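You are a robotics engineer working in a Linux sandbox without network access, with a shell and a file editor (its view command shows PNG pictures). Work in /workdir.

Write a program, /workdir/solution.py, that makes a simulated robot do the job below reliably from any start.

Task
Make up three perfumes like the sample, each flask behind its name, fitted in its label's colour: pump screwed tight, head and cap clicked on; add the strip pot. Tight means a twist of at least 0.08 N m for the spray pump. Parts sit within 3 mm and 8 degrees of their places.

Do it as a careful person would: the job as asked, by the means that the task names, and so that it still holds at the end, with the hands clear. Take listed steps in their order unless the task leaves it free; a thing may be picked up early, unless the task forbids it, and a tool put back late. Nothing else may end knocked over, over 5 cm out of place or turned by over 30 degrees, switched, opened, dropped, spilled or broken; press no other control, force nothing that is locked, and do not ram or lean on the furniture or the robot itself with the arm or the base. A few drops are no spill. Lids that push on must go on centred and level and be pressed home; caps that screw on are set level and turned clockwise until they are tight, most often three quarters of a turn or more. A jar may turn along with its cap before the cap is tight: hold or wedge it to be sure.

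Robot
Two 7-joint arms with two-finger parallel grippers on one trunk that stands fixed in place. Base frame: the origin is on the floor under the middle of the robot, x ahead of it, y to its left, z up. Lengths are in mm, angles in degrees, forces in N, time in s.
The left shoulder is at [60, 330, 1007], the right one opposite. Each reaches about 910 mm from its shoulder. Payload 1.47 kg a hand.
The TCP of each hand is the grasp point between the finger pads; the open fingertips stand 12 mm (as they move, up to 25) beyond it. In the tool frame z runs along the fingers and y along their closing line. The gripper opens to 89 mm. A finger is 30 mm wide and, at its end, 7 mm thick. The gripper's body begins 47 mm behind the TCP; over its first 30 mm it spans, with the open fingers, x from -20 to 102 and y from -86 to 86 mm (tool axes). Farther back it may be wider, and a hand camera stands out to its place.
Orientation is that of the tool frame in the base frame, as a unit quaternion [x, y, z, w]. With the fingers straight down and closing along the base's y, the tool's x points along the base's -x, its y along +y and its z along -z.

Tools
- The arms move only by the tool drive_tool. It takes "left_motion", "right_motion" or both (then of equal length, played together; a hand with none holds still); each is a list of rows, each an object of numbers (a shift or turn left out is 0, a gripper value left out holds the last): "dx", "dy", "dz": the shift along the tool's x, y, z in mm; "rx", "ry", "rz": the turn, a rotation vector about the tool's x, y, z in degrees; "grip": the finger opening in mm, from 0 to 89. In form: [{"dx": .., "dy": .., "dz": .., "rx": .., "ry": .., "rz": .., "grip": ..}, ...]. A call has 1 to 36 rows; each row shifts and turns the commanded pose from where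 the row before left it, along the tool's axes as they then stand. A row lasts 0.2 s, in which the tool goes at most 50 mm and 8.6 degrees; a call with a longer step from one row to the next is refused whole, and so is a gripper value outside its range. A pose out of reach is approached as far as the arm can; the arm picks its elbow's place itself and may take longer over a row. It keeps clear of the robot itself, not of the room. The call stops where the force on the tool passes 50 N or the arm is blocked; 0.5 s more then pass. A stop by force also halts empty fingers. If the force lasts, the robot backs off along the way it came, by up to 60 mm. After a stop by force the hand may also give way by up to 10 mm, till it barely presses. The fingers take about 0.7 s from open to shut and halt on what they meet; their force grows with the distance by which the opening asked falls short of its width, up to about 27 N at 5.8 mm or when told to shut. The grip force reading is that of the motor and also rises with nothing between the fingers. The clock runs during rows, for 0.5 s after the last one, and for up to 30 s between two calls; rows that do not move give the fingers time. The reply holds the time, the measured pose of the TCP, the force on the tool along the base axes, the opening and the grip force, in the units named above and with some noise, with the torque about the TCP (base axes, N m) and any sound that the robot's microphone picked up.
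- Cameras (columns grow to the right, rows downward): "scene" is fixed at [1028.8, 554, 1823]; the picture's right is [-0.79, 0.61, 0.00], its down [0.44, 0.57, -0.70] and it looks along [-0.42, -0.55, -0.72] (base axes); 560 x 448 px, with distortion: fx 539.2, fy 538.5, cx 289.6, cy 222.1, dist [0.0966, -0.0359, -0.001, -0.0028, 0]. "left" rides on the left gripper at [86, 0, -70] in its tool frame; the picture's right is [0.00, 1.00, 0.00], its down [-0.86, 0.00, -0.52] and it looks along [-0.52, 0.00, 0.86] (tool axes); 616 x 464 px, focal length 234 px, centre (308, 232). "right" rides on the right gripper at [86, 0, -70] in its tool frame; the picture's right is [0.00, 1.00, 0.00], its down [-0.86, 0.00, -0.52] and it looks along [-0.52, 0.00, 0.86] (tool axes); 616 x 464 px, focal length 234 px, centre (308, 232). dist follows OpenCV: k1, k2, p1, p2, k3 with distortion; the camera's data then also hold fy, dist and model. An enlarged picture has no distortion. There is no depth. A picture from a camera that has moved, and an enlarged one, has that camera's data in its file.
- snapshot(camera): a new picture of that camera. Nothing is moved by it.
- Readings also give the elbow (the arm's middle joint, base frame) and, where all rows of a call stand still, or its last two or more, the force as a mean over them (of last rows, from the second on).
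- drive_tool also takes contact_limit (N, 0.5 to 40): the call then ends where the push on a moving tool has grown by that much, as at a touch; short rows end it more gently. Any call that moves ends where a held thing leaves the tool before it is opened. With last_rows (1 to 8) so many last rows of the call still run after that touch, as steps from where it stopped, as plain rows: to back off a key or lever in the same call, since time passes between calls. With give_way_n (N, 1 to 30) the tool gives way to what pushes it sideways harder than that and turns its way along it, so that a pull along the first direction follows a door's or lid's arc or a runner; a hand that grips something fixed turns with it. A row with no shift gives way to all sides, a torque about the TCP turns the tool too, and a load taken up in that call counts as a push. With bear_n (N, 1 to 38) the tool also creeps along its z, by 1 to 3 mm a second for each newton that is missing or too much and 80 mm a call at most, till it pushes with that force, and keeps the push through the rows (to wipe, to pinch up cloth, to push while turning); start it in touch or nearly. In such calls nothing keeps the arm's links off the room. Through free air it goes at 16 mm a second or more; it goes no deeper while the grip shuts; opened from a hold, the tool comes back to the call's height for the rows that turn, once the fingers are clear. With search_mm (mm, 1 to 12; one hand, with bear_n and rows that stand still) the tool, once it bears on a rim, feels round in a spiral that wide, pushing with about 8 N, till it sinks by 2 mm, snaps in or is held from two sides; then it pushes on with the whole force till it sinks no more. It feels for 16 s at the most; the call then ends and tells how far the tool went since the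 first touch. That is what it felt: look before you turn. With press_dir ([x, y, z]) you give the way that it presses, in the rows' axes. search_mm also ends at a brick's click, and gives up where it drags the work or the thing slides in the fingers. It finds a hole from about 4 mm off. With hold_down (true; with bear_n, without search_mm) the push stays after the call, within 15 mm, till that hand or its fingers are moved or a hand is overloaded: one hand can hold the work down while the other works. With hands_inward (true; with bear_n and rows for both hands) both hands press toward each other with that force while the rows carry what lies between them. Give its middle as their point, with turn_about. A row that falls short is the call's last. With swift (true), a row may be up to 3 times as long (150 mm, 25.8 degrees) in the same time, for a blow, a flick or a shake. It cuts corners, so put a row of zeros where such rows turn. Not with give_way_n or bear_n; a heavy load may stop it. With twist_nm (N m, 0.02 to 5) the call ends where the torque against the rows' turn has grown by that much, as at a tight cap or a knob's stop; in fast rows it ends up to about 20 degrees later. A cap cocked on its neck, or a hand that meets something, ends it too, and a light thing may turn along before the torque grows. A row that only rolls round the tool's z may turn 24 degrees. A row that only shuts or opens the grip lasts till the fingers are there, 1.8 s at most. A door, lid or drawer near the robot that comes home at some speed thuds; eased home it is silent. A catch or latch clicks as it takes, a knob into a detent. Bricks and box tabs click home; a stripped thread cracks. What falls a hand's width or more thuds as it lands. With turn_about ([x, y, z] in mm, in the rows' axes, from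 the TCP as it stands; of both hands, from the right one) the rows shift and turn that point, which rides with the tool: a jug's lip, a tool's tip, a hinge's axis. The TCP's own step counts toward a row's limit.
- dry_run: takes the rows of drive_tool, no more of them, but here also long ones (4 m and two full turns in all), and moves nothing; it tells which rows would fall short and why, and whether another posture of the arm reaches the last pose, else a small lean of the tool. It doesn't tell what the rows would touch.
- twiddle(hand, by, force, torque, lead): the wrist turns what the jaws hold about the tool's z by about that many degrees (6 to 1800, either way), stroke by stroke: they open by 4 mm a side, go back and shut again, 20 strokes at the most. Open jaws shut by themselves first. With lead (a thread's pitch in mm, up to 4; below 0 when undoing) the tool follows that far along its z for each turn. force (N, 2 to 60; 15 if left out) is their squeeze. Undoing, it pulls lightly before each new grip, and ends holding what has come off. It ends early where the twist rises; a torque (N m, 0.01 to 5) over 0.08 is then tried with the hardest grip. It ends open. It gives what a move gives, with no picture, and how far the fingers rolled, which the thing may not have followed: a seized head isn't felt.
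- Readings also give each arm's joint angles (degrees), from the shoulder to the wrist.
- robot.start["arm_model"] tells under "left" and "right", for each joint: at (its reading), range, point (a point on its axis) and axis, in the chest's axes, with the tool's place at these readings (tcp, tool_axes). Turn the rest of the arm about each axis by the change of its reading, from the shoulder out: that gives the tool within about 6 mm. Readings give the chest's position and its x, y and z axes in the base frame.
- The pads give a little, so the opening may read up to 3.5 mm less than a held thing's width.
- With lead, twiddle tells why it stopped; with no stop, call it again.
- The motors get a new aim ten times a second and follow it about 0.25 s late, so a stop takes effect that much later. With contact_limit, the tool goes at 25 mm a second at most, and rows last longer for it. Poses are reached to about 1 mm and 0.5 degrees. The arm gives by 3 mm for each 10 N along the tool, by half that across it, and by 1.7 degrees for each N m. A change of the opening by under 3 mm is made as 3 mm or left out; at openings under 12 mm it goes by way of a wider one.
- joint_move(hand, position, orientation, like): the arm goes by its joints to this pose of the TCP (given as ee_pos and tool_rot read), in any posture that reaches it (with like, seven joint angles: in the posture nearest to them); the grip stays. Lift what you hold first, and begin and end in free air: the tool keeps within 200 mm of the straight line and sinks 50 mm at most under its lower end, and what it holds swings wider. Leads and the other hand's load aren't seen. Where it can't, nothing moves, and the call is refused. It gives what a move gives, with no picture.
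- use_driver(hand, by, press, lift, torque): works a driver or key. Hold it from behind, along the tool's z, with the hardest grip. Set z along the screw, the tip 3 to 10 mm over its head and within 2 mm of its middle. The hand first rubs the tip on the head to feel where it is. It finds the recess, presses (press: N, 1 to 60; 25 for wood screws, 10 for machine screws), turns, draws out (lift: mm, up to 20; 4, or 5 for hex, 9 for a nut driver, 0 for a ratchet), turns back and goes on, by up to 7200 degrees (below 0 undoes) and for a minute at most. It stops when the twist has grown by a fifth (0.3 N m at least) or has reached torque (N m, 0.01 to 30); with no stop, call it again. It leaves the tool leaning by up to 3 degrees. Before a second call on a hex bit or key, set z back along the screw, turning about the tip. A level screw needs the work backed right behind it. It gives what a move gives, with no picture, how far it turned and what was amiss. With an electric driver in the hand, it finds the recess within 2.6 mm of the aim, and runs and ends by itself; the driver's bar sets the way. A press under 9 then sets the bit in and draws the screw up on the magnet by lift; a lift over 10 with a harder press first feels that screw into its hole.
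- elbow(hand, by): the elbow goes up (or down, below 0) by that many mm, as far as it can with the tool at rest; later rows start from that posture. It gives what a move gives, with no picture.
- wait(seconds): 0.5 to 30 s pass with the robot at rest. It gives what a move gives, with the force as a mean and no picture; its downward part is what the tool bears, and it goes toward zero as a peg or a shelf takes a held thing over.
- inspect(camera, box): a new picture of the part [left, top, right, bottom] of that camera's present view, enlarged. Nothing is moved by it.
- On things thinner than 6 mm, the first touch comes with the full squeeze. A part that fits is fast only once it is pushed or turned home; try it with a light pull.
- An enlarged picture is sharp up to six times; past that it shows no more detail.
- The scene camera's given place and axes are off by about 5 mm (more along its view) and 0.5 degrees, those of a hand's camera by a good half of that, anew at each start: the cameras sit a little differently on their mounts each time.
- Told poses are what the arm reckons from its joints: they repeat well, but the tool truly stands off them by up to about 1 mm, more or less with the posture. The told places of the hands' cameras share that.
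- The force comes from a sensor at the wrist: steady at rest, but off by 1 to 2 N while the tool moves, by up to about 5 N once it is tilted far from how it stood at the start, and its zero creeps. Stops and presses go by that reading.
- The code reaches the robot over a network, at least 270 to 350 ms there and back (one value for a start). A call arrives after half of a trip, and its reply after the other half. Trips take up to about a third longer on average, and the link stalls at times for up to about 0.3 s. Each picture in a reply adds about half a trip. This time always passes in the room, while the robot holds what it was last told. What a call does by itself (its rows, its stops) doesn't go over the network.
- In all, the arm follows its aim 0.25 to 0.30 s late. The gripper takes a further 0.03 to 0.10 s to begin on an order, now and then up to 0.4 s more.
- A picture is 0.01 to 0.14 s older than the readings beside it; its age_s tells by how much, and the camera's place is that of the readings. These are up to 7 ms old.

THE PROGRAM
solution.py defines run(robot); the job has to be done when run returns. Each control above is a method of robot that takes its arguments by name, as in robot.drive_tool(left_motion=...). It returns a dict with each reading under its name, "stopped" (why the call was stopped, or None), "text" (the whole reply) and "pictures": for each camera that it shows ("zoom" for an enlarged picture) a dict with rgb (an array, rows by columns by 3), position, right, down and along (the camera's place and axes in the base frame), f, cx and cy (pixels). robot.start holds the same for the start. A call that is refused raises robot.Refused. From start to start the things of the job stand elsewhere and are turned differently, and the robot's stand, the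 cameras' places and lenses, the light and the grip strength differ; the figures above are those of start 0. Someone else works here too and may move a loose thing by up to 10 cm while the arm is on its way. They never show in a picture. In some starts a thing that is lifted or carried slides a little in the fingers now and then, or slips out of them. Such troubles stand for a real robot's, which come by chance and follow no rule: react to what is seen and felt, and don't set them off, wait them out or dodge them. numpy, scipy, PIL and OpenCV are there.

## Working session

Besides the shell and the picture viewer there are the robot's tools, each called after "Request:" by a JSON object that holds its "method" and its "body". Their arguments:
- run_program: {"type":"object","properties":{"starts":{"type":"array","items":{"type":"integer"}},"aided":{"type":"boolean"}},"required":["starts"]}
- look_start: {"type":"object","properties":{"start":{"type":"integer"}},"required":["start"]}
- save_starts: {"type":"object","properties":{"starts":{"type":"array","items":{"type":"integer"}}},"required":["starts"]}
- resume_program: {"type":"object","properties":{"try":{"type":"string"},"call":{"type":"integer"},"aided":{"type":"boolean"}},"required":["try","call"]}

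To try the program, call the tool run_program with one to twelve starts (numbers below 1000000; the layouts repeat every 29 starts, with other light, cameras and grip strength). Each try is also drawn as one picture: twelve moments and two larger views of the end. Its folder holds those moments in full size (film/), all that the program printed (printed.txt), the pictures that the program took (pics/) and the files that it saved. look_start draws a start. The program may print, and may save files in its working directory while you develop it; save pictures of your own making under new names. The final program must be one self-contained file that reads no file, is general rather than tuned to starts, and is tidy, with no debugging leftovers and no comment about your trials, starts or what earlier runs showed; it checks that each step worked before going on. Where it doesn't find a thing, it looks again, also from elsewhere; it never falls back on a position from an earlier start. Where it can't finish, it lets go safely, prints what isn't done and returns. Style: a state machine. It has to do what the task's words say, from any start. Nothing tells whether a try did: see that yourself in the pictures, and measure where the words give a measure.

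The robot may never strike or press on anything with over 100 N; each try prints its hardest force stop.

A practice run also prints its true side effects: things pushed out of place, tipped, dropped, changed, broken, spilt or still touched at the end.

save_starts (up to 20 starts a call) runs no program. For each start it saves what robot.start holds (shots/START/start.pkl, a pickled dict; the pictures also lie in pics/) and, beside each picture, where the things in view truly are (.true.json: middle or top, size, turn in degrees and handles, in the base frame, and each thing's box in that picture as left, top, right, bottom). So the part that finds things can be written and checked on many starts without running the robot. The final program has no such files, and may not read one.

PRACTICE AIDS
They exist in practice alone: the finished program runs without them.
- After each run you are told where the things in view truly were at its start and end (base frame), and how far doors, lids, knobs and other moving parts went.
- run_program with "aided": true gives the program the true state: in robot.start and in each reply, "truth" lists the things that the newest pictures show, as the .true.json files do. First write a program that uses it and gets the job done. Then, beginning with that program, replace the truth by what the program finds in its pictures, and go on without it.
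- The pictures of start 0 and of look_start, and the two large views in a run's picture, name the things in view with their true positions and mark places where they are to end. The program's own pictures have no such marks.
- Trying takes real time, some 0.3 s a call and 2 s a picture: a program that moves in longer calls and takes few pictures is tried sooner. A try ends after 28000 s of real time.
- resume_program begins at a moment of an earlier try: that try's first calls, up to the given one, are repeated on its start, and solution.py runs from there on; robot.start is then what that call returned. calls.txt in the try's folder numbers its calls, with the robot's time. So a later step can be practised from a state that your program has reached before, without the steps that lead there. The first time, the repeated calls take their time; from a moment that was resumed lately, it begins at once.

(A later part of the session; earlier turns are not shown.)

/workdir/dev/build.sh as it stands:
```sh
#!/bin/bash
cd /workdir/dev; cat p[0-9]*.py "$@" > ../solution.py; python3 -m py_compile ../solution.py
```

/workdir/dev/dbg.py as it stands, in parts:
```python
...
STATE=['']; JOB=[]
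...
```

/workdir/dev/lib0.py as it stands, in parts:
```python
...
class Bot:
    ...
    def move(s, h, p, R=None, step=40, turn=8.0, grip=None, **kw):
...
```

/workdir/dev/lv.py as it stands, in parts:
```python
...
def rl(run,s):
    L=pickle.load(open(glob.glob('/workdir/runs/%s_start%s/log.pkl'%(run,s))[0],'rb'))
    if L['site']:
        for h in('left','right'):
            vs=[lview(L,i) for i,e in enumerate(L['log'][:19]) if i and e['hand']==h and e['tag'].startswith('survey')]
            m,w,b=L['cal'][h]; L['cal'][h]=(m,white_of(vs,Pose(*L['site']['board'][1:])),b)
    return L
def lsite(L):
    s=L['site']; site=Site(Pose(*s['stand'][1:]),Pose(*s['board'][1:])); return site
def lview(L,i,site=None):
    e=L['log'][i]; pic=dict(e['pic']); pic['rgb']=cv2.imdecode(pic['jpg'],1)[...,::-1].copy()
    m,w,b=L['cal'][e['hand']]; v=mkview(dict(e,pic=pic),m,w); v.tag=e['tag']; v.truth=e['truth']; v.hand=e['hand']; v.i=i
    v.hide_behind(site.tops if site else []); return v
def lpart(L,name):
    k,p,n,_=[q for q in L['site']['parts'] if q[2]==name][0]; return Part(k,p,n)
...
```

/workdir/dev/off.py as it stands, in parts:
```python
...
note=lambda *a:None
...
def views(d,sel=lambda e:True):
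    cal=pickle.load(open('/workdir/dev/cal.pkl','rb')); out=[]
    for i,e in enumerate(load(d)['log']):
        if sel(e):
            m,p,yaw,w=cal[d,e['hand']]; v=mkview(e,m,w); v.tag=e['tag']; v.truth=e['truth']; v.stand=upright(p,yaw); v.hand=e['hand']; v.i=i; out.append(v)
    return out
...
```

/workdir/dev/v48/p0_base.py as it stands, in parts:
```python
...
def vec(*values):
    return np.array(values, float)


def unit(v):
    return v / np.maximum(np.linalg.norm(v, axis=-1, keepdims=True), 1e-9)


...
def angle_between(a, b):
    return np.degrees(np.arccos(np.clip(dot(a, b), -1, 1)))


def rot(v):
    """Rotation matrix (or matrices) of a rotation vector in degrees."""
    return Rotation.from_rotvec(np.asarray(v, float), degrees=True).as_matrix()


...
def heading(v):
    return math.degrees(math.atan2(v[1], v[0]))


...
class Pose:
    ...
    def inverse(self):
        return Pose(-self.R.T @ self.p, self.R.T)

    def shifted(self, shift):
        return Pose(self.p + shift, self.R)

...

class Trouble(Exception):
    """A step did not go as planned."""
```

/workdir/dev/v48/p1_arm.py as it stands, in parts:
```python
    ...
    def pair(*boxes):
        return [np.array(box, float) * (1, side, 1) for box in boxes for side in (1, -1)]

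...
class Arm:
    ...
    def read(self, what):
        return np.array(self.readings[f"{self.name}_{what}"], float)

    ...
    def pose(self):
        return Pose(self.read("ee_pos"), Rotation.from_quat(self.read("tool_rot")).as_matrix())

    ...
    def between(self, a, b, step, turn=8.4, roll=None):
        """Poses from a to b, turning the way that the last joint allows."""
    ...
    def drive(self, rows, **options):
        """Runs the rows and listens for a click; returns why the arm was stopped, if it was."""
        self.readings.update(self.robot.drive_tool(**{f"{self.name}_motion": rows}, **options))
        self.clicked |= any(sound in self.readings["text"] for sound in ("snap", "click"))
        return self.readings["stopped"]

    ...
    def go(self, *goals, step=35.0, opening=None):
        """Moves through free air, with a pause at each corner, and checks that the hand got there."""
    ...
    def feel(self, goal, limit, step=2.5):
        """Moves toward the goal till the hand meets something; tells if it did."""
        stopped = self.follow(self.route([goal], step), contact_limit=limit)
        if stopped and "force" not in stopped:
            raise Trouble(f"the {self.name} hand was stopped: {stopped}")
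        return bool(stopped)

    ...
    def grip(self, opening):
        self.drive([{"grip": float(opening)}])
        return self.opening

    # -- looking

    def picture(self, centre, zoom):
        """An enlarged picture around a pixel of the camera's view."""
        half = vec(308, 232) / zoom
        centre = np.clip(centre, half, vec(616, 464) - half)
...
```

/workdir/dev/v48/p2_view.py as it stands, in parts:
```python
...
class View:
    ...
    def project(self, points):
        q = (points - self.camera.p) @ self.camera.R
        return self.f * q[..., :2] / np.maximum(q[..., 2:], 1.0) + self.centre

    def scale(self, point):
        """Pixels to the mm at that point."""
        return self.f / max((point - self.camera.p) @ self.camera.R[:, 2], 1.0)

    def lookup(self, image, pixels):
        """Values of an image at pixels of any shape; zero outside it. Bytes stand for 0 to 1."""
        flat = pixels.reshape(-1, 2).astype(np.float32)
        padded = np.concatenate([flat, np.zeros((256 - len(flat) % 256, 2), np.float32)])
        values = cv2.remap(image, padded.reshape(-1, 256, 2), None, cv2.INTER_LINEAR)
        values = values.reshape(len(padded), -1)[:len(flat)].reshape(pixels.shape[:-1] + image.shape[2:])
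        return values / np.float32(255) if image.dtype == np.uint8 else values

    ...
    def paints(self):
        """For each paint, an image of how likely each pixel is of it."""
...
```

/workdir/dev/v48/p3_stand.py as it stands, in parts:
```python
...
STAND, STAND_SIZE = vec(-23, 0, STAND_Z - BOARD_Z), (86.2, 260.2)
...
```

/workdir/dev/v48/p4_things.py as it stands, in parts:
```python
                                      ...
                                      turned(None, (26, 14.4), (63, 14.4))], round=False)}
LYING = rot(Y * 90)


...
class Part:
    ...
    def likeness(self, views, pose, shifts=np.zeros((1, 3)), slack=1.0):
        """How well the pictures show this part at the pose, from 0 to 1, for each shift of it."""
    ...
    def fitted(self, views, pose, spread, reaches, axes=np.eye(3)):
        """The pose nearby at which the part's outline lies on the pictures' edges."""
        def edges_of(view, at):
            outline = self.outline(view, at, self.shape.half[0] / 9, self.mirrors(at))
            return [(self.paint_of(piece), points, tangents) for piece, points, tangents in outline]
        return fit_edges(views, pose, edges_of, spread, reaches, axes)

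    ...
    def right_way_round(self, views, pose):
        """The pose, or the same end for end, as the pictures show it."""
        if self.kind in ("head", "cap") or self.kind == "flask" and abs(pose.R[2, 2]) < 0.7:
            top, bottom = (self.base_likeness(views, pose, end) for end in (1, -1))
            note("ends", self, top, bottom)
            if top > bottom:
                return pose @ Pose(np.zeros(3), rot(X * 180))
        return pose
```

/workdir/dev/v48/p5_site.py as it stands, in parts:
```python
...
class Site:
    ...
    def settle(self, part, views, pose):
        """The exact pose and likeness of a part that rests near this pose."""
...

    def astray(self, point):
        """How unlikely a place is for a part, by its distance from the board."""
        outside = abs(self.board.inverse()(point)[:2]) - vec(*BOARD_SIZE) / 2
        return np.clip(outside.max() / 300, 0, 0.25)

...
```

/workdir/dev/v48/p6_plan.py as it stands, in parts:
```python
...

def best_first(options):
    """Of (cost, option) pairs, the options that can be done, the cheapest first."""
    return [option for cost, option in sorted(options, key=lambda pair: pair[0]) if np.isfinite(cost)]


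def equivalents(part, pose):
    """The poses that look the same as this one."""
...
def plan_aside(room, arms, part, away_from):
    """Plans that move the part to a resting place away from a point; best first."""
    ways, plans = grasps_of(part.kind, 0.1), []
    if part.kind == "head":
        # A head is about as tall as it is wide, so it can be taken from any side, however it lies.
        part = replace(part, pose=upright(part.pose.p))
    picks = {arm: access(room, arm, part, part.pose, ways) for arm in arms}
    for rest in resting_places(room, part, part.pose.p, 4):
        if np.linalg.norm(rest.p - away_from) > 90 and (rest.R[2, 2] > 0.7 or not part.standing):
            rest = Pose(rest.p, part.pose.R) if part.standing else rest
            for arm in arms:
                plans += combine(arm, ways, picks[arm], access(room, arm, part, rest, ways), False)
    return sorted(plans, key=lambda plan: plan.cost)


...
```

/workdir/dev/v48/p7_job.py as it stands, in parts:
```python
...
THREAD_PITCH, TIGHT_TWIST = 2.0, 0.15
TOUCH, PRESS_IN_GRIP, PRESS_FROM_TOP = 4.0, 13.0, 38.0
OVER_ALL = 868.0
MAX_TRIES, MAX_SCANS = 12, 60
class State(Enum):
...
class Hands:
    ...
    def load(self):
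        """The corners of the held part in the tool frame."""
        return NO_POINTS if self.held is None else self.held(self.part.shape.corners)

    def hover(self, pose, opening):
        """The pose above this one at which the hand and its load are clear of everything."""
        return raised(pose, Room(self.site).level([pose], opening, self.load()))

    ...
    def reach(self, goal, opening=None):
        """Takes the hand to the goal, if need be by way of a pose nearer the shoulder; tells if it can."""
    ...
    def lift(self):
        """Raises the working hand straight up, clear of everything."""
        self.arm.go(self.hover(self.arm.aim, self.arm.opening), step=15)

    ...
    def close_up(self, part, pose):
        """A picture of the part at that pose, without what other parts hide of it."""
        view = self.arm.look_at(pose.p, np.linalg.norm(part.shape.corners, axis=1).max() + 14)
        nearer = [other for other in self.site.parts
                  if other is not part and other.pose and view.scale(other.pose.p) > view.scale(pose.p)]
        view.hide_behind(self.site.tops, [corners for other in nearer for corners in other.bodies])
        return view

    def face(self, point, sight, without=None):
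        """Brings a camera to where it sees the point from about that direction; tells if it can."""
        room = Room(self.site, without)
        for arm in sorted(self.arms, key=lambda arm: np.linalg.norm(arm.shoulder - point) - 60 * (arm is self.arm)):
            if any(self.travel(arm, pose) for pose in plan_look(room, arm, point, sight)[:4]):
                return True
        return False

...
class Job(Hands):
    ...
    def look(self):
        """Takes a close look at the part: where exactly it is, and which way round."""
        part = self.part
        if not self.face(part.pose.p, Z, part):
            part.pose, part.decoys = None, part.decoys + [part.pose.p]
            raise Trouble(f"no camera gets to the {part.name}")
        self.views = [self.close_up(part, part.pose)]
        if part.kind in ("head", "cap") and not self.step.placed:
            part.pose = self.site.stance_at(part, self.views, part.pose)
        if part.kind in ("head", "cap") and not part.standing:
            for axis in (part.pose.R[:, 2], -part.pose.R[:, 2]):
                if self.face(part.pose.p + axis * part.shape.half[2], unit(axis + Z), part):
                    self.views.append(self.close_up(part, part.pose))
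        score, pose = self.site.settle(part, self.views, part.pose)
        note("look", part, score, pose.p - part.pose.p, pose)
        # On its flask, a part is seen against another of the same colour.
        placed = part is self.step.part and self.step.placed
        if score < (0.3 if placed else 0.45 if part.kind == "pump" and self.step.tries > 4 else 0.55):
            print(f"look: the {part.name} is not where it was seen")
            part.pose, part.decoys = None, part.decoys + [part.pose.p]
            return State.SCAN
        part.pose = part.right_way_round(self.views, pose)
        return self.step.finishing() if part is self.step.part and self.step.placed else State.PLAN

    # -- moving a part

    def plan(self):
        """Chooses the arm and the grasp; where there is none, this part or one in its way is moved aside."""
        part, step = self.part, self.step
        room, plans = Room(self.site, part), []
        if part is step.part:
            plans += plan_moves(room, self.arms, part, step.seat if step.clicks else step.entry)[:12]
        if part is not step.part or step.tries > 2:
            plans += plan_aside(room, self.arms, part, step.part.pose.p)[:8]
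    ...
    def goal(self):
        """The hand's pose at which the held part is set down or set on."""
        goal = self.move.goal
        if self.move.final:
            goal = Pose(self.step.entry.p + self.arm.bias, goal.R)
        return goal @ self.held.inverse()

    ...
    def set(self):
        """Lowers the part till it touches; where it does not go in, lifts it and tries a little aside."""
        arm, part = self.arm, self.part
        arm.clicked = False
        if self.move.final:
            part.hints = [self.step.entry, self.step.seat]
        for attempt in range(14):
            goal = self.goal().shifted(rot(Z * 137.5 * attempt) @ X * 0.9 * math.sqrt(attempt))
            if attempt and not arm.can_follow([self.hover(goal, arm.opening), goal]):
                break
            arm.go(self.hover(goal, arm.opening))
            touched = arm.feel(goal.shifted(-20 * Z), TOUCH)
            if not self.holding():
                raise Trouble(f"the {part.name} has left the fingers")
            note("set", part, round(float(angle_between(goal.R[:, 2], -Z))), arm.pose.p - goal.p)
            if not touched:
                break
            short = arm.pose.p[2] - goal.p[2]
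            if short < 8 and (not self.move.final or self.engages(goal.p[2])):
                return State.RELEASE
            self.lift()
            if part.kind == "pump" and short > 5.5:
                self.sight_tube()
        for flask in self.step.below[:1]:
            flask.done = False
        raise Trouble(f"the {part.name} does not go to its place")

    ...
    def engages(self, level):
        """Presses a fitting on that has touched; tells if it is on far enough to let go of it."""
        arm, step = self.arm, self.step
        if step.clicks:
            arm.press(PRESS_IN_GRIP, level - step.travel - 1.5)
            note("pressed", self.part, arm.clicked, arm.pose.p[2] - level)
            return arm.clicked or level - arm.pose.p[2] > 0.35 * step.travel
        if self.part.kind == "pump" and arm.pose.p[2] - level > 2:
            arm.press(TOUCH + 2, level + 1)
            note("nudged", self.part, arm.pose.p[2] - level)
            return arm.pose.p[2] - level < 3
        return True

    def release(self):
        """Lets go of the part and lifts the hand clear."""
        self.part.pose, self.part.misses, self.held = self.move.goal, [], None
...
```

```bash
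cd /workdir/dev; cat > t57.py <<'E'
import pickle,sys,glob,numpy as np
# near misses of pumps: weight before and after the lift
tot=0
for d in sorted(glob.glob('/workdir/runs/0[34]*_start*/log.pkl')):
    try: L=pickle.load(open(d,'rb'))
    except Exception: continue
    C={c['n']:c for c in L['calls']}
    N=L['notes']
    for j,n in enumerate(N):
        if n[2]=='nudged':
            tot+=1
            if n[4]<2.5: continue
            s=[m for m in N[:j] if m[2]=='set'][-1]
            nx=[m for m in N[j+1:] if m[2] in('set','stroke')][:1]
            h=[k[:-7] for k in C[s[0]]['kw'] if 'motion' in k][0]
            F=lambda k:C[k]['read'][h+'_contact_force'][2]
            pre=[F(k) for k in (s[0]-1,s[0]-2) if C[k]['name']=='drive_tool']
            post=[F(k) for k in (n[0]+1,n[0]+2) if C[k]['name']=='drive_tool']
            print(d.split('/')[3],n[0],n[3],'%.1f>%.1f'%(s[5][2],n[4]),'dF %.2f'%(np.mean(post)-np.mean(pre)),'eased %.1f'%(F(n[0])-np.mean(pre)),'next',nx and (nx[0][2], round(float(nx[0][5][2]),1) if nx[0][2]=='set' else ''))
print(tot)
E
python3 t57.py; grep -n "POCKET" p3_stand.py | head
```

```text
033_start232 170 gold pump 4.6>3.8 dF -0.80 eased -0.3 next ('set', 0.3)
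033_start236 195 black pump 4.0>4.8 dF -0.90 eased -0.9 next ('set', -0.0)
034_start241 253 red pump 4.1>4.5 dF -0.15 eased 0.0 next ('set', 3.7)
034_start242 262 red pump 4.5>3.9 dF -0.80 eased -0.8 next ('set', 0.1)
034_start247 262 red pump 4.3>4.7 dF 0.00 eased 0.3 next ('set', -0.0)
035_start32 545 gold pump 7.0>7.1 dF -0.30 eased 1.1 next ('set', 7.2)
035_start32 551 gold pump 7.2>7.2 dF 0.10 eased 1.6 next ('set', 7.1)
035_start32 557 gold pump 7.1>7.1 dF 0.20 eased 1.6 next ('set', 7.4)
035_start32 563 gold pump 7.4>7.3 dF -0.05 eased 1.1 next ('set', 7.1)
035_start32 569 gold pump 7.1>7.1 dF -0.15 eased 1.3 next ('set', 7.3)
035_start32 576 gold pump 7.3>7.0 dF 0.15 eased 1.2 next ('stroke', '')
035_start39 385 red pump 4.6>4.3 dF -0.25 eased -0.8 next ('set', 0.0)
035_start41 282 gold pump 4.6>3.6 dF -0.95 eased -0.7 next ('set', 0.3)
035_start41 351 black pump 3.9>3.5 dF -0.30 eased -0.0 next ('set', -0.3)
036_start254 227 black pump 7.1>7.1 dF -0.10 eased 0.9 next ('set', 7.3)
036_start254 234 black pump 7.3>7.1 dF -0.15 eased 0.5 next ('set', 7.6)
036_start254 241 black pump 7.6>7.5 dF 0.40 eased 0.6 next ('set', 6.6)
036_start254 248 black pump 6.6>6.3 dF -0.30 eased 0.8 next ('set', 7.3)
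036_start254 255 black pump 7.3>7.3 dF 0.35 eased 0.8 next ('set', 1.2)
039_start241 338 black pump 3.7>3.7 dF 0.20 eased 1.6 next ('set', -0.1)
039_start243 355 gold pump 8.0>8.2 dF 0.30 eased 1.3 next ('set', 9.9)
039_start243 565 red pump 3.7>3.7 dF -0.60 eased 1.3 next ('set', 3.0)
039_start245 309 gold pump 6.5>6.6 dF -0.30 eased 1.9 next ('set', 7.9)
039_start245 317 gold pump 7.9>7.8 dF 0.10 eased 1.9 next ('set', 7.0)
039_start245 324 gold pump 7.0>6.9 dF -0.20 eased 1.2 next ('set', 30.2)
039_start245 351 gold pump 4.0>4.3 dF 0.00 eased 1.0 next ('set', 5.5)
039_start245 358 gold pump 5.5>5.5 dF -0.20 eased 0.3 next ('set', 4.6)
039_start245 366 gold pump 4.6>4.3 dF 0.40 eased 1.6 next ('set', 5.0)
039_start245 374 gold pump 5.0>4.0 dF -0.40 eased 0.9 next ('set', 5.4)
039_start245 381 gold pump 5.4>5.5 dF -0.20 eased 1.0 next ('set', 29.3)
039_start245 409 gold pump 4.3>4.2 dF -0.30 eased 1.2 next ('set', 4.7)
039_start245 417 gold pump 4.7>4.9 dF 0.00 eased 0.1 next ('set', 4.5)
039_start245 425 gold pump 4.5>4.5 dF -0.40 eased 0.9 next ('set', 4.5)
039_start245 432 gold pump 4.5>4.2 dF -0.30 eased 0.8 next ('set', 5.4)
039_start245 440 gold pump 5.4>4.7 dF 0.05 eased 1.2 next ('set', 47.2)
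039_start245 512 black pump 3.8>3.5 dF -0.70 eased -1.2 next ('set', 13.0)
039_start245 704 red pump 7.6>6.1 dF 0.20 eased 1.9 next ('set', 9.5)
039_start245 716 red pump 6.2>6.2 dF 0.10 eased 0.6 next ('set', 15.9)
039_start245 744 red pump 6.2>6.2 dF -0.60 eased 0.6 next ('set', 17.2)
039_start245 772 red pump 5.8>5.8 dF -0.20 eased 0.9 next ('set', 16.1)
039_start245 801 red pump 7.0>5.5 dF -0.05 eased 0.7 next ('set', -0.1)
039_start245 1384 gold pump 3.5>3.7 dF -0.05 eased 1.4 next ('set', 3.5)
039_start245 1391 gold pump 3.5>3.7 dF -0.35 eased 0.7 next ('set', 4.1)
039_start245 1398 gold pump 4.1>4.4 dF 0.40 eased 0.8 next ('set', 3.9)
039_start245 1404 gold pump 3.9>3.6 dF 0.05 eased 0.8 next ('set', 3.7)
039_start245 1410 gold pump 3.7>3.8 dF -0.70 eased 1.0 next ('set', 4.1)
039_start245 1418 gold pump 4.1>4.3 dF 0.00 eased 1.3 next ('set', 4.0)
039_start245 1425 gold pump 4.0>4.1 dF -0.80 eased 0.7 next ('set', 4.1)
039_start245 1433 gold pump 4.1>4.0 dF -0.40 eased 0.8 next ('set', 4.2)
039_start245 1441 gold pump 4.2>4.4 dF 0.40 eased 1.0 next ('set', 4.2)
039_start245 1449 gold pump 4.2>4.3 dF 0.00 eased 1.3 next ('set', 3.9)
039_start245 1456 gold pump 3.9>3.5 dF 0.10 eased 0.2 next ('set', 3.4)
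039_start245 1464 gold pump 3.4>3.3 dF -0.50 eased 1.2 next ('set', 3.9)
039_start245 1472 gold pump 3.9>3.8 dF 0.10 eased 0.8 next ('set', 3.3)
039_start245 1480 gold pump 3.3>3.1 dF 0.10 eased 0.6 next ('set', 3.6)
039_start245 1488 gold pump 3.6>3.2 dF 0.10 eased 1.4 next ('set', 5.0)
039_start245 1496 gold pump 5.0>5.1 dF -0.50 eased 0.6 next ('set', 4.7)
039_start245 1504 gold pump 4.7>5.2 dF -0.50 eased 0.6 next ('set', 5.2)
039_start245 1512 gold pump 5.2>5.3 dF 0.20 eased 1.0 next ('set', 5.1)
039_start245 1520 gold pump 5.1>5.1 dF 0.10 eased 0.9 next ('set', 4.9)
039_start245 1528 gold pump 4.9>5.1 dF 0.00 eased 1.1 next ('set', 3.5)
039_start245 1536 gold pump 3.5>3.3 dF -0.20 eased 0.9 next ('set', 3.6)
039_start245 1544 gold pump 3.6>3.5 dF -0.30 eased 1.0 next ('set', 3.9)
039_start245 1551 gold pump 3.9>4.0 dF 0.00 eased 0.9 next ('set', 3.6)
039_start245 1558 gold pump 3.6>3.3 dF -0.40 eased 0.6 next ('set', 3.8)
039_start245 1566 gold pump 3.8>3.7 dF -0.50 eased 1.2 next ('set', 5.6)
039_start245 1574 gold pump 5.6>5.5 dF -0.30 eased 1.0 next ('set', 5.4)
039_start245 1582 gold pump 5.4>5.5 dF -0.30 eased 0.1 next ('set', 5.7)
039_start245 1590 gold pump 5.7>5.8 dF -0.10 eased 1.1 next ('set', 5.3)
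039_start245 1597 gold pump 5.3>5.4 dF -0.40 eased 1.4 next ('set', 5.0)
039_start245 1604 gold pump 5.0>5.0 dF -0.20 eased 0.6 next ('set', 3.8)
039_start245 1612 gold pump 3.8>3.7 dF -0.10 eased 0.3 next ('set', 3.6)
039_start245 1619 gold pump 3.6>3.6 dF 0.40 eased 1.5 next ('set', 4.3)
039_start245 1627 gold pump 4.3>3.9 dF 0.10 eased 1.6 next ('set', 4.1)
039_start245 1635 gold pump 4.1>3.3 dF -0.40 eased 0.1 next ('set', 4.2)
039_start245 1643 gold pump 4.2>3.8 dF -0.40 eased 0.5 next ('set', 5.1)
039_start245 1766 gold pump 5.1>5.0 dF -0.45 eased 0.8 next ('set', 5.1)
039_start245 1772 gold pump 5.1>4.9 dF 0.20 eased 1.5 next ('set', 4.2)
039_start245 1779 gold pump 4.2>3.8 dF 0.20 eased 1.5 next ('set', 4.3)
039_start245 1786 gold pump 4.3>4.0 dF -0.25 eased 0.9 next ('set', 4.1)
039_start245 1793 gold pump 4.1>4.2 dF -0.55 eased 1.6 next ('set', 3.7)
039_start245 1801 gold pump 3.7>3.8 dF -1.40 eased -0.3 next ('set', 3.3)
039_start245 1808 gold pump 3.3>3.3 dF -0.50 eased 0.4 next ('set', 3.4)
039_start245 1816 gold pump 3.4>3.7 dF 0.20 eased 0.6 next ('set', 4.0)
039_start245 1823 gold pump 4.0>3.7 dF -0.60 eased 0.4 next ('set', 3.3)
039_start245 1831 gold pump 3.3>3.4 dF -0.30 eased 0.6 next ('set', 4.1)
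039_start245 1839 gold pump 4.1>3.2 dF 0.00 eased 0.9 next ('set', 2.8)
039_start245 1847 gold pump 2.8>3.0 dF -0.10 eased 0.7 next ('set', 13.2)
039_start248 444 red pump 7.7>8.1 dF 0.20 eased 1.3 next ('set', 9.9)
039_start248 488 red pump 5.6>5.8 dF 0.20 eased 1.4 next ('set', 5.7)
039_start248 496 red pump 5.7>6.1 dF -0.20 eased 1.2 next ('set', 5.8)
039_start248 504 red pump 5.8>6.0 dF 0.20 eased 1.5 next ('set', 5.6)
039_start248 512 red pump 5.6>5.8 dF -0.20 eased 1.4 next ('set', 6.2)
039_start248 520 red pump 6.2>6.3 dF 0.10 eased 1.2 next ('set', 31.6)
039_start248 547 red pump 5.6>5.5 dF 0.10 eased 1.2 next ('set', 5.3)
039_start248 554 red pump 5.3>5.2 dF 0.00 eased 1.0 next ('set', 4.0)
039_start248 562 red pump 4.0>4.0 dF -0.30 eased 0.5 next ('set', 4.1)
039_start248 569 red pump 4.1>3.8 dF -0.10 eased 1.2 next ('set', 4.8)
039_start248 577 red pump 4.8>4.4 dF 0.10 eased 1.7 next ('set', -2.9)
039_start250 300 black pump 7.8>8.5 dF 0.10 eased 0.7 next ('set', 36.2)
039_start254 319 black pump 3.6>3.5 dF -1.00 eased 1.4 next ('set', 14.4)
039_start260 583 black pump 3.9>4.0 dF 0.00 eased 0.6 next ('set', 3.9)
039_start260 589 black pump 3.9>4.0 dF -0.30 eased 1.0 next ('set', 3.8)
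039_start260 595 black pump 3.8>3.8 dF 0.25 eased 0.3 next ('set', 3.8)
039_start260 602 black pump 3.8>4.0 dF 0.15 eased 0.8 next ('set', 4.2)
039_start260 609 black pump 4.2>4.0 dF -0.40 eased 0.9 next ('set', 5.0)
039_start260 616 black pump 5.0>4.9 dF 0.20 eased 0.8 next ('set', 5.0)
039_start260 623 black pump 5.0>5.0 dF -0.40 eased 0.6 next ('set', 4.4)
039_start260 630 black pump 4.4>4.6 dF 0.10 eased 0.9 next ('set', 4.4)
039_start260 637 black pump 4.4>4.3 dF -0.20 eased 2.4 next ('set', 4.5)
039_start260 644 black pump 4.5>4.6 dF -0.20 eased 0.7 next ('set', 2.7)
039_start260 651 black pump 2.7>3.6 dF 0.20 eased 0.4 next ('set', 3.2)
039_start260 659 black pump 3.2>2.8 dF 0.00 eased 1.5 next ('stroke', '')
042_start260 245 gold pump 4.9>5.2 dF -0.45 eased -0.7 next ('set', 0.5)
042_start262 135 gold pump 4.6>4.4 dF -0.35 eased 1.1 next ('set', 3.6)
042_start262 281 black pump 5.5>2.7 dF -0.10 eased 1.2 next ('stroke', '')
042_start263 244 black pump 3.8>3.1 dF -0.25 eased -0.7 next ('set', -0.6)
042_start265 282 red pump 7.4>4.0 dF -0.65 eased 0.7 next ('set', 18.7)
042_start267 231 red pump 5.9>5.2 dF -0.80 eased -1.4 next ('set', 15.9)
042_start267 379 black pump 5.5>5.9 dF -0.75 eased -1.1 next ('set', 14.2)
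202
6:POCKETS = [vec(12, y, 0) for y in (92, 26, -40)]
7:POCKET_SIZE = (27.0, 39.2)
9:POT_POCKET, POT_POCKET_RADIUS = vec(12, -102, 0), 15.6
36:STAND_EDGES = joined([rectangle(np.zeros(3), STAND_SIZE, 24), circle(POT_POCKET, POT_POCKET_RADIUS)]
37:                     + [rectangle(p, POCKET_SIZE) for p in POCKETS]
38:                     + [rectangle(vec(PLATE_X, p[1], 0), PLATE_SIZE) for p in POCKETS])
82:    pattern = within((0, 0), STAND_SIZE) & (np.hypot(x - POT_POCKET[0], y - POT_POCKET[1]) > POT_POCKET_RADIUS)
83:    for p in POCKETS:
84:        pattern &= ~(within(p, POCKET_SIZE) | within((PLATE_X, p[1]), PLATE_SIZE))
```

```bash
cd /workdir/dev; python3 - <<'E'
import re
s=open('p7_job.py').read()
s=s.replace('''        arm.clicked = False
        if self.move.final:
            part.hints''','''        arm.clicked = caught = False
        if self.move.final:
            part.hints''')
s=s.replace('''            arm.go(self.hover(goal, arm.opening))
            touched = arm.feel(goal.shifted(-20 * Z), TOUCH)
''','''            arm.go(self.hover(goal, arm.opening))
            weight = arm.weigh()
            touched = arm.feel(goal.shifted(-20 * Z), TOUCH)
''')
s=s.replace('''            if short < 8 and (not self.move.final or self.engages(goal.p[2])):
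                return State.RELEASE
            self.lift()
            if part.kind == "pump" and short > 5.5:
''','''            if short < 8 and (caught or not self.move.final or self.engages(goal.p[2])):
                return State.RELEASE
            self.lift()
            # A fitting that has caught on brings its flask along.
            note("weighed", arm.weigh() - weight)
            caught = caught or arm.weigh() > weight + FLASK_WEIGHT / 2
            if part.kind == "pump" and short > 5.5 and not caught:
''')
s=s.replace('''            note("nudged", self.part, arm.pose.p[2] - level)
            return arm.pose.p[2] - level < 3
''','''            note("nudged", self.part, arm.pose.p[2] - level)
            if arm.pose.p[2] - level > 2:
                arm.feel(arm.aim.shifted(-12 * Z), TOUCH)
                note("nudged", self.part, arm.pose.p[2] - level)
            return arm.pose.p[2] - level < 3
''')
s=s.replace('''TOUCH, PRESS_IN_GRIP, PRESS_FROM_TOP = 4.0, 13.0, 38.0
''','''FLASK_WEIGHT, TOUCH, PRESS_IN_GRIP, PRESS_FROM_TOP = 0.75, 4.0, 13.0, 38.0
''')
open('p7_job.py','w').write(s)
s=open('p1_arm.py').read()
s=s.replace('''        self.drive([{"grip": float(opening)}])
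        return self.opening
''','''        self.drive([{"grip": float(opening)}])
        return self.opening

    def weigh(self):
        """What the hand bears at rest, by the wrist's sensor."""
        self.readings.update(self.robot.wait(seconds=0.8))
        return -self.read("contact_force")[2]
''')
open('p1_arm.py','w').write(s)
E
cat drop.py drop2.py; python3 lv.py 4 0.62 042:270:38,49,51,52,106 042:268:53,67,77
```

```text
def inject(job):
    import random
    globals()['MAX_TRIES']=6
    rng=random.Random(int(abs(job.readings['left_ee_pos'][0]*10+job.readings['right_ee_pos'][1]*1000))); dropped=[]
    which={'head':rng.sample(range(4),2),rng.choice(['cap','cap','flask','pump']):[rng.randrange(3)]}; cnt={}
    for arm in job.arms:
        def follow(poses,opening=None,arm=arm,f=arm.follow,**kw):
            if STATE[0].startswith('carry') and job.held is not None and len(poses)>3:
                k=job.part.kind; cnt[k]=cnt.get(k,-1)+1
                if cnt[k] in which.get(k,[]):
                    n=rng.randrange(1,min(len(poses),33)); rows=arm.rows(poses[:n+2]); rows[n-1]['grip']=min(arm.opening+12,88.)
                    arm.drive(rows); arm.grip(0); arm.aim=arm.pose
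                    print('INJECTED drop',job.part.name,n,len(poses),arm.pose.p.round()); return 'injected'
            return f(poses,opening,**kw)
        arm.follow=follow

def inject(job):
    import random
    globals()['MAX_TRIES']=6
    globals()['print']=lambda *a,**k: __import__('builtins').print(*a) if str(a[0]).startswith(('not done','done','calls')) or 'Traceback' in str(a[0]) or 'File' in str(a[0]) else note('PRINT',str(a[0]))
    rng=random.Random(int(abs(job.readings['left_ee_pos'][0]*10+job.readings['right_ee_pos'][1]*1000))); seen=set()
    for arm in job.arms:
        def follow(poses,opening=None,arm=arm,f=arm.follow,**kw):
            if STATE[0].startswith('carry') and job.held is not None and len(poses)>3 and job.part not in seen:
                seen.add(job.part)
                if rng.random()<0.45:
                    n=rng.randrange(2,min(len(poses),33)); rows=arm.rows(poses[:n+2]); rows[n-1]['grip']=min(arm.opening+12,88.)
                    arm.drive(rows); arm.grip(0); arm.aim=arm.pose
                    note('INJECTED',job.part.name,n,len(poses),(poses[n-1]@job.held).p.round()); return 'injected'
            return f(poses,opening,**kw)
        arm.follow=follow
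```

View /workdir/v/m.png

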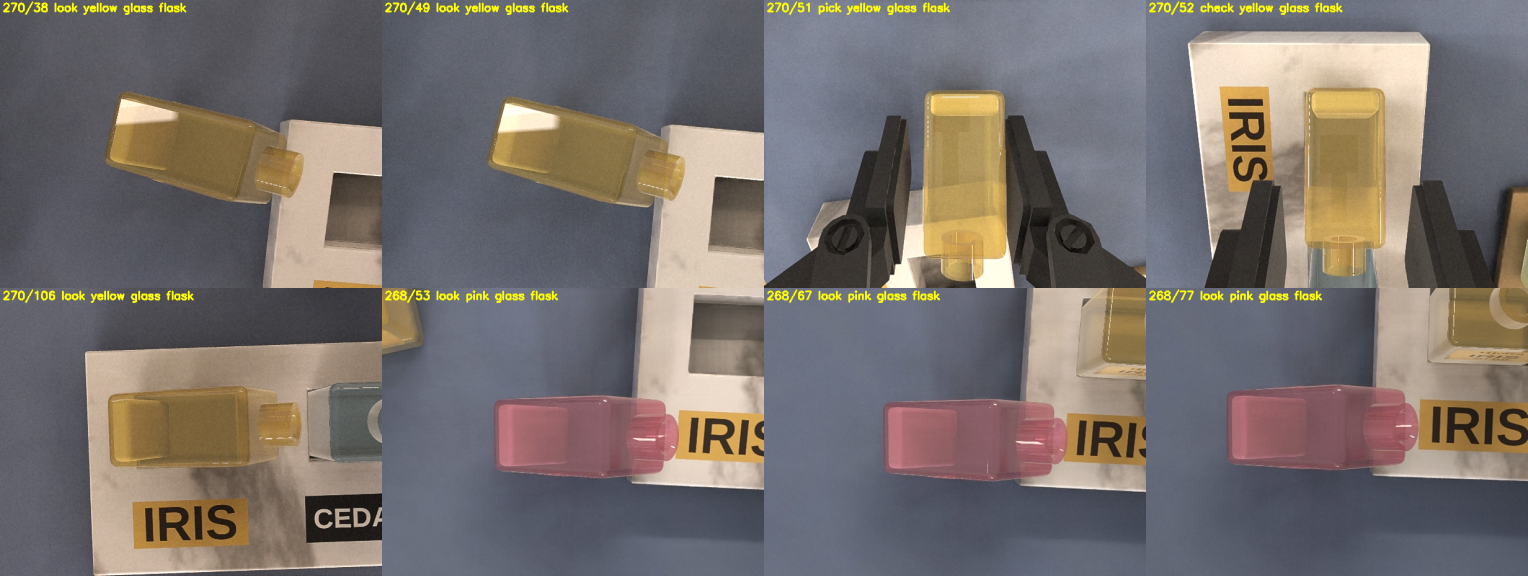

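```bash
cd /workdir/dev; cat > t58.py <<'E'
import pickle,sys,glob,numpy as np,collections
# resting poses at first scan after each drop
cnt=collections.Counter(); 
for d in sorted(glob.glob('/workdir/runs/0[234]*_start*/log.pkl')):
    try: L=pickle.load(open(d,'rb'))
    except Exception: continue
    if d.split('/')[3][:3] in('039','040','041'): continue
    seen=set()
    for e in L['log']:
        if not e['truth'] or not e['tag'].startswith(('scan','look')): continue
        for t in e['truth']:
            nm=t['name']; k=[k for k in('flask','pump','head','cap','pot') if k in nm]
            if not k or 'tilt' not in t or 'sample' in nm: continue
            c=t.get('centre'); tl=t['tilt']
            key=(nm,tuple(np.round(np.array(c)/12)),round(tl/15))
            if any(q[0]==nm and np.linalg.norm(np.array(q[1])-c)<12 and abs(q[2]-tl)<12 for q in seen): continue
            seen.add((nm,tuple(c),tl))
            odd=min(abs(tl),abs(tl-90),abs(tl-180))>8
            cnt[k[0],'odd' if odd else round(tl/90)*90]+=1
            if odd: print(d.split('/')[3],e['n'],nm,c,tl)
print(sorted(cnt.items(),key=str))
E
python3 t58.py; python3 - <<'E'
import pickle
L=pickle.load(open('/workdir/runs/042_start270/log.pkl','rb'))
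print([t for t in L['log'][38]['truth'] if 'flask' in t['name']])
E
sed -n 1,20p p3_stand.py; grep -n "def fit_edges" -A32 p3_stand.py
```

```text
021_start7 266 spray pump [640.0, -161.0, 791.0] 101
022_start24 114 rose flask [603.0, 152.0, 799.0] 60
035_start32 696 spray pump [658.0, 93.0, 865.0] 171
035_start34 251 spray pump [668.0, 34.0, 791.0] 130
035_start35 831 strip pot [593.0, -209.0, 820.0] 40
035_start36 192 spray pump [697.0, -41.0, 784.0] 104
035_start38 607 spray pump [609.0, -196.0, 797.0] 80
035_start39 343 spray pump [555.0, -113.0, 812.0] 129
035_start39 630 spray pump [543.0, -106.0, 812.0] 129
035_start40 425 spray head [704.0, 44.0, 856.0] 27
035_start41 419 spray pump [658.0, -89.0, 795.0] 62
035_start41 468 spray pump [595.0, 415.0, 782.0] 129
035_start42 866 iris flask [654.0, -49.0, 806.0] 63
035_start42 866 spray pump [654.0, -38.0, 811.0] 63
035_start42 866 spray head [654.0, -9.0, 827.0] 63
035_start42 866 flask cap [654.0, -14.0, 824.0] 63
042_start267 524 cedar flask [650.0, -35.0, 795.0] 113
042_start267 524 spray pump [659.0, -22.0, 788.0] 113
042_start268 82 rose flask [626.0, 48.0, 801.0] 51
042_start270 122 iris flask [621.0, 57.0, 798.0] 63
042_start270 204 iris flask [605.0, -17.0, 806.0] 65
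[(('cap', 0), 203), (('flask', 'odd'), 7), (('flask', 0), 1017), (('flask', 180), 8), (('flask', 90), 193), (('head', 'odd'), 2), (('head', 0), 577), (('head', 180), 5), (('head', 90), 28), (('pot', 'odd'), 1), (('pot', 0), 200), (('pot', 90), 59), (('pump', 'odd'), 11), (('pump', 0), 526), (('pump', 90), 84)]
[{'name': 'iris flask', 'centre': [621.0, 57.0, 798.0], 'size': [38.0, 26.0, 63.0], 'yaw': 80.0, 'tilt': 63, 'foot_top_z': [767.0, 829.0]}, {'name': 'cedar flask', 'centre': [605.0, -74.0, 807.0], 'size': [38.0, 26.0, 63.0], 'yaw': -90.0, 'tilt': 0, 'foot_top_z': [776.0, 839.0]}, {'name': 'rose flask', 'centre': [604.0, -140.0, 807.0], 'size': [38.0, 26.0, 63.0], 'yaw': -90.0, 'tilt': 0, 'foot_top_z': [776.0, 839.0]}, {'name': 'flask cap', 'centre': [678.0, 182.0, 783.0], 'size': [29.0, 29.0, 36.0], 'yaw': -34.0, 'tilt': 90, 'foot_top_z': [765.0, 800.0]}, {'name': 'flask cap', 'centre': [616.0, 168.0, 786.0], 'size': [29.0, 29.0, 36.0], 'yaw': -90.0, 'tilt': 0, 'foot_top_z': [768.0, 804.0]}, {'name': 'flask cap', 'centre': [546.0, 168.0, 786.0], 'size': [29.0, 29.0, 36.0], 'yaw': -90.0, 'tilt': 0, 'foot_top_z': [768.0, 804.0]}]

# ---------------------------------------------------------------- the stand

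TABLE_Z, BOARD_Z, STAND_Z, RACK_Z = 760.0, 768.0, 790.0, 815.0
STAND, STAND_SIZE = vec(-23, 0, STAND_Z - BOARD_Z), (86.2, 260.2)
POCKETS = [vec(12, y, 0) for y in (92, 26, -40)]
POCKET_SIZE = (27.0, 39.2)
PLATE_X, PLATE_SIZE = -24.0, (17.6, 43.8)
POT_POCKET, POT_POCKET_RADIUS = vec(12, -102, 0), 15.6
BOARD_SIZE, MAT_SIZE, MAT_COLOUR = (235.0, 640.0), (227.0, 632.0), vec(0.41, 0.4625, 0.57)
RACK, RACK_SIZE = vec(0, -190, RACK_Z - BOARD_Z), (184.2, 32.2)
RACK_HOLES = np.outer((-68, 0, 68), X)
PLINTH, PLINTH_SIZE = vec(87.5, 0, 6), (44.0, 120.0)


def rectangle(centre, size, count=8):
    """Points and tangents along the sides of a level rectangle, anticlockwise from above."""
    run = np.linspace(-0.42, 0.42, count)[:, None]
    points, tangents = [], []
    for along, across in ((X * size[0], -Y * size[1]), (Y * size[1], X * size[0])):
41:def fit_edges(views, pose, edges_of, spread, reaches, axes=np.eye(3)):
42-    """Moves a pose till its edges lie on those in the pictures.
43-
44-    edges_of(view, pose) lists (paint, points, tangents) in the thing's own frame. spread tells how
45-    far it may shift along and turn about the axes, and reaches how far each round looks for edges.
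46-    """
47-    def moved(values):
48-        return Pose(pose.p + axes @ values[:3], rot(axes @ values[3:]) @ pose.R)
49-
50-    values = np.zeros(6)
51-    for reach in reaches:
52-        now, matches = moved(values), []
53-        for view in views:
54-            scale = view.scale(now.p)
55-            for paint, points, tangents in edges_of(view, now):
56-                pixels, normals = view.across(now(points), tangents @ now.R.T)
57-                edges, found = view.nearest_edges(pixels, normals, max(reach * scale, 1.5), paint)
58-                found &= view.shows(edges, now(points)[:, 2])
59-                matches.append((view, points[found], edges[found], normals[found] / scale))
60-
61-        def misfit(trial):
62-            at = moved(trial)
63-            errors = np.concatenate([[]] + [((v.project(at(p)) - q) * n).sum(1) for v, p, q, n in matches])
64-            return np.r_[softened(errors, max(reach / 4, 0.25)), 0.7 * trial / spread]
65-
66-        values = least_squares(misfit, values, x_scale=spread, max_nfev=10).x
67-    return moved(values)
68-
69-
70-def plan_points(frame, xs, ys):
71-    x, y = np.meshgrid(xs, ys, indexing="ij")
72-    return frame(np.stack([x, y, 0 * x], -1))
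73-
```

```bash
cd /workdir/dev; cat > t59.py <<'E'
import pickle,sys,glob,numpy as np,collections
S=collections.defaultdict(list); K=collections.defaultdict(list)
for d in sorted(glob.glob('/workdir/runs/0[34]*_start*/log.pkl')):
    try: L=pickle.load(open(d,'rb'))
    except Exception: continue
    for n in L['notes']:
        if n[2]=='check': K[n[3].split()[-1]].append(n[4])
        if n[2]=='look' and isinstance(n[-1],tuple):
            kind=n[3].split()[-1]; p,R=n[-1][1:]
            e=L['log'][n[1]]
            ts=[t for t in e['truth'] or [] if t['name'].endswith(kind) and np.linalg.norm(np.array(t['centre'])-p)<25]
            if ts:
                t=min(ts,key=lambda t:np.linalg.norm(np.array(t['centre'])-p)); tl=t['tilt']; mine=np.degrees(np.arccos(np.clip(R[2,2],-1,1)))
                cls='ok' if min(abs(tl-mine),abs(180-tl-mine))<8 else 'ODD'
            else: cls='?'
            S[kind,'up' if abs(R[2,2])>.7 else 'ly',cls].append(n[4])
for k,v in sorted(S.items()): print(k,len(v),np.percentile(v,[0,5,25,50,100]).round(2) if len(v)>12 else np.round(sorted(v),2))
for k,v in K.items(): print('check',k,len(v),np.percentile(v,[0,1,5,25,50,100]).round(2))
E
python3 t59.py
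```

```text
('cap', 'ly', '?') 8 [0.01 0.04 0.13 0.18 0.19 0.24 0.31 0.62]
('cap', 'ly', 'ok') 126 [0.42 0.76 0.88 0.92 1.  ]
('cap', 'up', '?') 1 [0.]
('cap', 'up', 'ok') 125 [0.32 0.99 1.   1.   1.  ]
('flask', 'ly', '?') 12 [0.   0.   0.74 0.74 0.74 0.74 0.74 0.74 0.75 0.75 0.75 0.77]
('flask', 'ly', 'ODD') 4 [0.37 0.7  0.7  0.79]
('flask', 'ly', 'ok') 35 [0.76 0.77 0.85 0.87 0.98]
('flask', 'up', '?') 5 [0.   0.   0.01 0.04 0.06]
('flask', 'up', 'ODD') 17 [0.45 0.47 0.66 0.71 0.74]
('flask', 'up', 'ok') 307 [0.49 0.94 0.96 0.98 1.  ]
('head', 'ly', '?') 25 [0.06 0.15 0.23 0.38 0.54]
('head', 'ly', 'ODD') 1 [0.08]
('head', 'ly', 'ok') 11 [0.83 0.85 0.89 0.94 0.94 0.95 0.95 0.96 0.96 0.96 0.97]
('head', 'up', 'ok') 230 [0.38 0.82 1.   1.   1.  ]
('pot', 'ly', '?') 2 [0.25 0.28]
('pot', 'ly', 'ok') 46 [0.66 0.73 0.85 0.87 0.99]
('pot', 'up', 'ok') 80 [0.84 0.89 0.91 0.92 0.94]
('pump', 'ly', '?') 63 [0.   0.   0.   0.24 0.54]
('pump', 'ly', 'ODD') 10 [0.22 0.51 0.52 0.55 0.55 0.56 0.66 0.7  0.79 0.81]
('pump', 'ly', 'ok') 57 [0.46 0.64 0.72 0.84 1.  ]
('pump', 'up', '?') 5 [0.46 0.51 0.52 0.54 0.77]
('pump', 'up', 'ODD') 19 [0.67 0.7  0.79 0.81 0.96]
('pump', 'up', 'ok') 276 [0.92 0.94 0.95 0.97 1.  ]
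check flask 270 [0.34 0.57 0.73 0.83 0.86 1.  ]
check cap 375 [0.   0.   0.   0.85 0.9  1.  ]
check pot 137 [0.   0.   0.25 0.67 0.75 0.92]
```

```bash
cd /workdir/dev; python3 - <<'E'
s=open('p5_site.py').read()
s=s.replace('''    def astray(self, point):''','''    def leaning(self, part, views, point):
        """The likeness and the exact pose of a part near this point, however it is tilted."""
        shape, paint = part.shape, 0
        shifts = np.array(list(itertools.product(range(-8, 9), repeat=3))) * max(2.0, shape.half[0] / 4.5)
        for view in views:
            blurred = cv2.blur(view.paints[part.paint], (round(2.5 * shape.half.max() * view.scale(point)),) * 2)
            paint = paint + view.lookup(blurred, view.project(point + shifts))
        shifts, found = shifts[np.argsort(-paint)[:300]], []
        for tilt, spin in itertools.product(range(0, 181, 15), (0,) if shape.round else (0, 45, 90)):
            for yaw in np.linspace(0, 360, max(round(24 * math.sin(math.radians(tilt))), 1), endpoint=False):
                pose = Pose(point, rot(Z * yaw) @ rot(Y * tilt) @ rot(Z * spin))
                scores = part.likeness(views, pose, shifts, 2.0)
                found.append((-scores.max(), pose.shifted(shifts[scores.argmax()])))
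        poses = [part.fitted(views, pose, vec(6, 6, 6, 12, 12, 12), (3, 2, 1)) for pose in best_first(found)[:10]]
        pose = max(poses, key=lambda exact: part.likeness(views, exact, slack=0.6)[0])
        return part.likeness(views, pose)[0], pose

    def astray(self, point):''')
open('p5_site.py','w').write(s)
s=open('p6_plan.py').read()
bf='''def best_first(options):
    """Of (cost, option) pairs, the options that can be done, the cheapest first."""
    return [option for cost, option in sorted(options, key=lambda pair: pair[0]) if np.isfinite(cost)]


'''
assert bf in s
s=s.replace(bf,'')
s=s.replace('''            rest = Pose(rest.p, part.pose.R) if part.standing else rest
''','''            rest = rest @ END_FOR_END if part.pose.R[2, 2] < -0.7 else rest
''')
open('p6_plan.py','w').write(s)
s=open('p0_base.py').read()
s=s.replace('class Trouble(Exception):',bf+'class Trouble(Exception):')
open('p0_base.py','w').write(s)
s=open('p4_things.py').read()
s=s.replace('LYING = rot(Y * 90)\n','LYING, END_FOR_END = rot(Y * 90), Pose(np.zeros(3), rot(X * 180))\n')
s=s.replace('return pose @ Pose(np.zeros(3), rot(X * 180))','return pose @ END_FOR_END')
s=s.replace('''self.kind == "flask" and abs(pose.R[2, 2]) < 0.7:''','''self.kind == "flask" and (abs(pose.R[2, 2]) < 0.7 or len(views) > 1):''')
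open('p4_things.py','w').write(s)
s=open('p7_job.py').read()
s=s.replace('''        # On its flask, a part is seen against another of the same colour.
        placed = part is self.step.part and self.step.placed
''','''        placed = part is self.step.part and self.step.placed
        if 0.25 < score < 0.93 and (part.misses or self.step.tries > 1) and not (placed and self.step.before):
            score, pose = self.look_around(pose)
        # On its flask, a part is seen against another of the same colour.
''')
s=s.replace('''    # -- moving a part
''','''    def look_around(self, pose):
        """The part's likeness and pose as seen from several sides: after a fall it may lean on something."""
        part = self.part
        for side in (Y, -Y, -X):
            if len(self.views) < 4 and self.face(pose.p, unit(side + Z), part):
                self.views.append(self.close_up(part, pose))
        resting, leaning = self.site.settle(part, self.views, pose), self.site.leaning(part, self.views, pose.p)
        note("around", part, len(self.views), resting[0], leaning[0], leaning[1].p, angle_between(leaning[1].R[:, 2], Z), resting[1], leaning[1])
        return leaning if leaning[0] > resting[0] + 0.04 else resting

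    # -- moving a part
''')
open('p7_job.py','w').write(s)
E
cat > t60.py <<'E'
from lv import *
import time
for run,s,name,idx,p in (('042',270,'yellow glass flask',(49,50,51),(621,57,790)),('042',268,'pink glass flask',(53,54,55),(626,48,794))):
    L=rl(run,s); site=lsite(L); part=lpart(L,name); vs=[lview(L,i,site) for i in idx]
    print([v.tag for v in vs],[(t['centre'],t['tilt'],t['yaw']) for t in vs[0].truth if 'flask' in t['name'] and 8<t['tilt']<82])
    t=time.time(); sc,pose=site.leaning(part,vs,vec(*p)); pose=part.right_way_round(vs,pose)
    print(sc,pose(Z*5.5).round(1),angle_between(pose.R[:,2],Z),heading(pose.R[:,2]),pose.R[2].round(2),time.time()-t)
E
./build.sh dbg.py; cat off.py | head -20; python3 t60.py
```

```text
import glob,pickle,sys,time,os
src=''.join(open(f).read() for f in sorted(glob.glob('/workdir/dev/'+os.environ.get('V','.')+'/p[0-9]*.py')))
note=lambda *a:None
exec(compile(src,'sol','exec'))
np.set_printoptions(precision=2,suppress=True,linewidth=160)
def load(d):
    return pickle.load(open(d+'/log.pkl','rb'))
def mkview(e,mount=np.zeros(6),white=np.full(3,170.)):
    h=e['hand']; r=e['read']
    v=View(e['pic'],Pose(np.array(r[h+'_ee_pos']),Rotation.from_quat(r[h+'_tool_rot']).as_matrix()),r[h+'_opening'],mount,white); v.rgb=e['pic']['rgb']; return v
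DIRS=sorted(glob.glob('/workdir/runs/015*'))+['/workdir/runs/014_start4']

def views(d,sel=lambda e:True):
    cal=pickle.load(open('/workdir/dev/cal.pkl','rb')); out=[]
    for i,e in enumerate(load(d)['log']):
        if sel(e):
            m,p,yaw,w=cal[d,e['hand']]; v=mkview(e,m,w); v.tag=e['tag']; v.truth=e['truth']; v.stand=upright(p,yaw); v.hand=e['hand']; v.i=i; out.append(v)
    return out
def D(s): return [d for d in DIRS if d.endswith('start%d'%s)][0]
def sheet(ims,cols,sc=1.0,name='m'):
['look yellow glass flask', 'pick yellow glass flask', 'pick yellow glass flask'] [([621.0, 57.0, 798.0], 63, 80.0)]
0.9509565891363682 [621.4  57.4 799.2] 62.83883006926649 -99.60069588108645 [0.01 0.89 0.46] 4.005708694458008
['look pink glass flask', 'pick pink glass flask', 'scan pink glass flask'] [([626.0, 48.0, 801.0], 51, -87.0)]
0.8441727490929083 [625.3  57.2 798.4] 48.501576230119625 91.47122016521058 [-0.   -0.75  0.66] 4.084150791168213
```

```bash
cd /workdir/dev; cat > drop3.py <<'E'

def inject(job):
    import random
    globals()['MAX_TRIES']=5
    globals()['print']=lambda *a,**k: __import__('builtins').print(*a) if str(a[0]).startswith(('not done','done','calls')) or 'Traceback' in str(a[0]) or 'File' in str(a[0]) else note('PRINT',str(a[0]))
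    rng=random.Random(int(abs(job.readings['left_ee_pos'][0]*10+job.readings['right_ee_pos'][1]*1000))); seen=set()
    f=job.carry
    def carry():
        k=job.part.kind
        if job.part in seen or not job.move.final: return f()
        seen.add(job.part)
        if rng.random()>{'flask':.6,'pump':.5,'head':0,'cap':.15,'pot':.5}[k]: return f()
        STATE[0]='carry'; arm=job.arm; st=job.site.stand
        a,b=st.inverse()((arm.pose@job.held).p),st.inverse()(job.step.seat.p)
        ts=np.linspace(0,1,200); P=a+ts[:,None]*(b-a); d=(abs(P[:,:2])-vec(*STAND_SIZE)/2).max(1)
        t=ts[np.argmin(abs(d-rng.uniform(0,24)))]
        g=job.hover(job.goal(),arm.opening); path=arm.between(arm.aim,g,2); q=path[int(t*(len(path)-1))]
        q=q.shifted((st(a+t*(b-a))-(q@job.held).p)*(1,1,0)); q=Pose(vec(*q.p[:2],g.p[2]),q.R)
        if not job.reach(q): return f()
        arm.grip(min(arm.opening+14,88.)); arm.grip(0)
        note('INJECTED',job.part.name,0,0,(q@job.held).p.round())
        raise Trouble('injected')
    job.carry=carry
E
./build.sh dbg.py drop3.py
```

```text
(no output)
```

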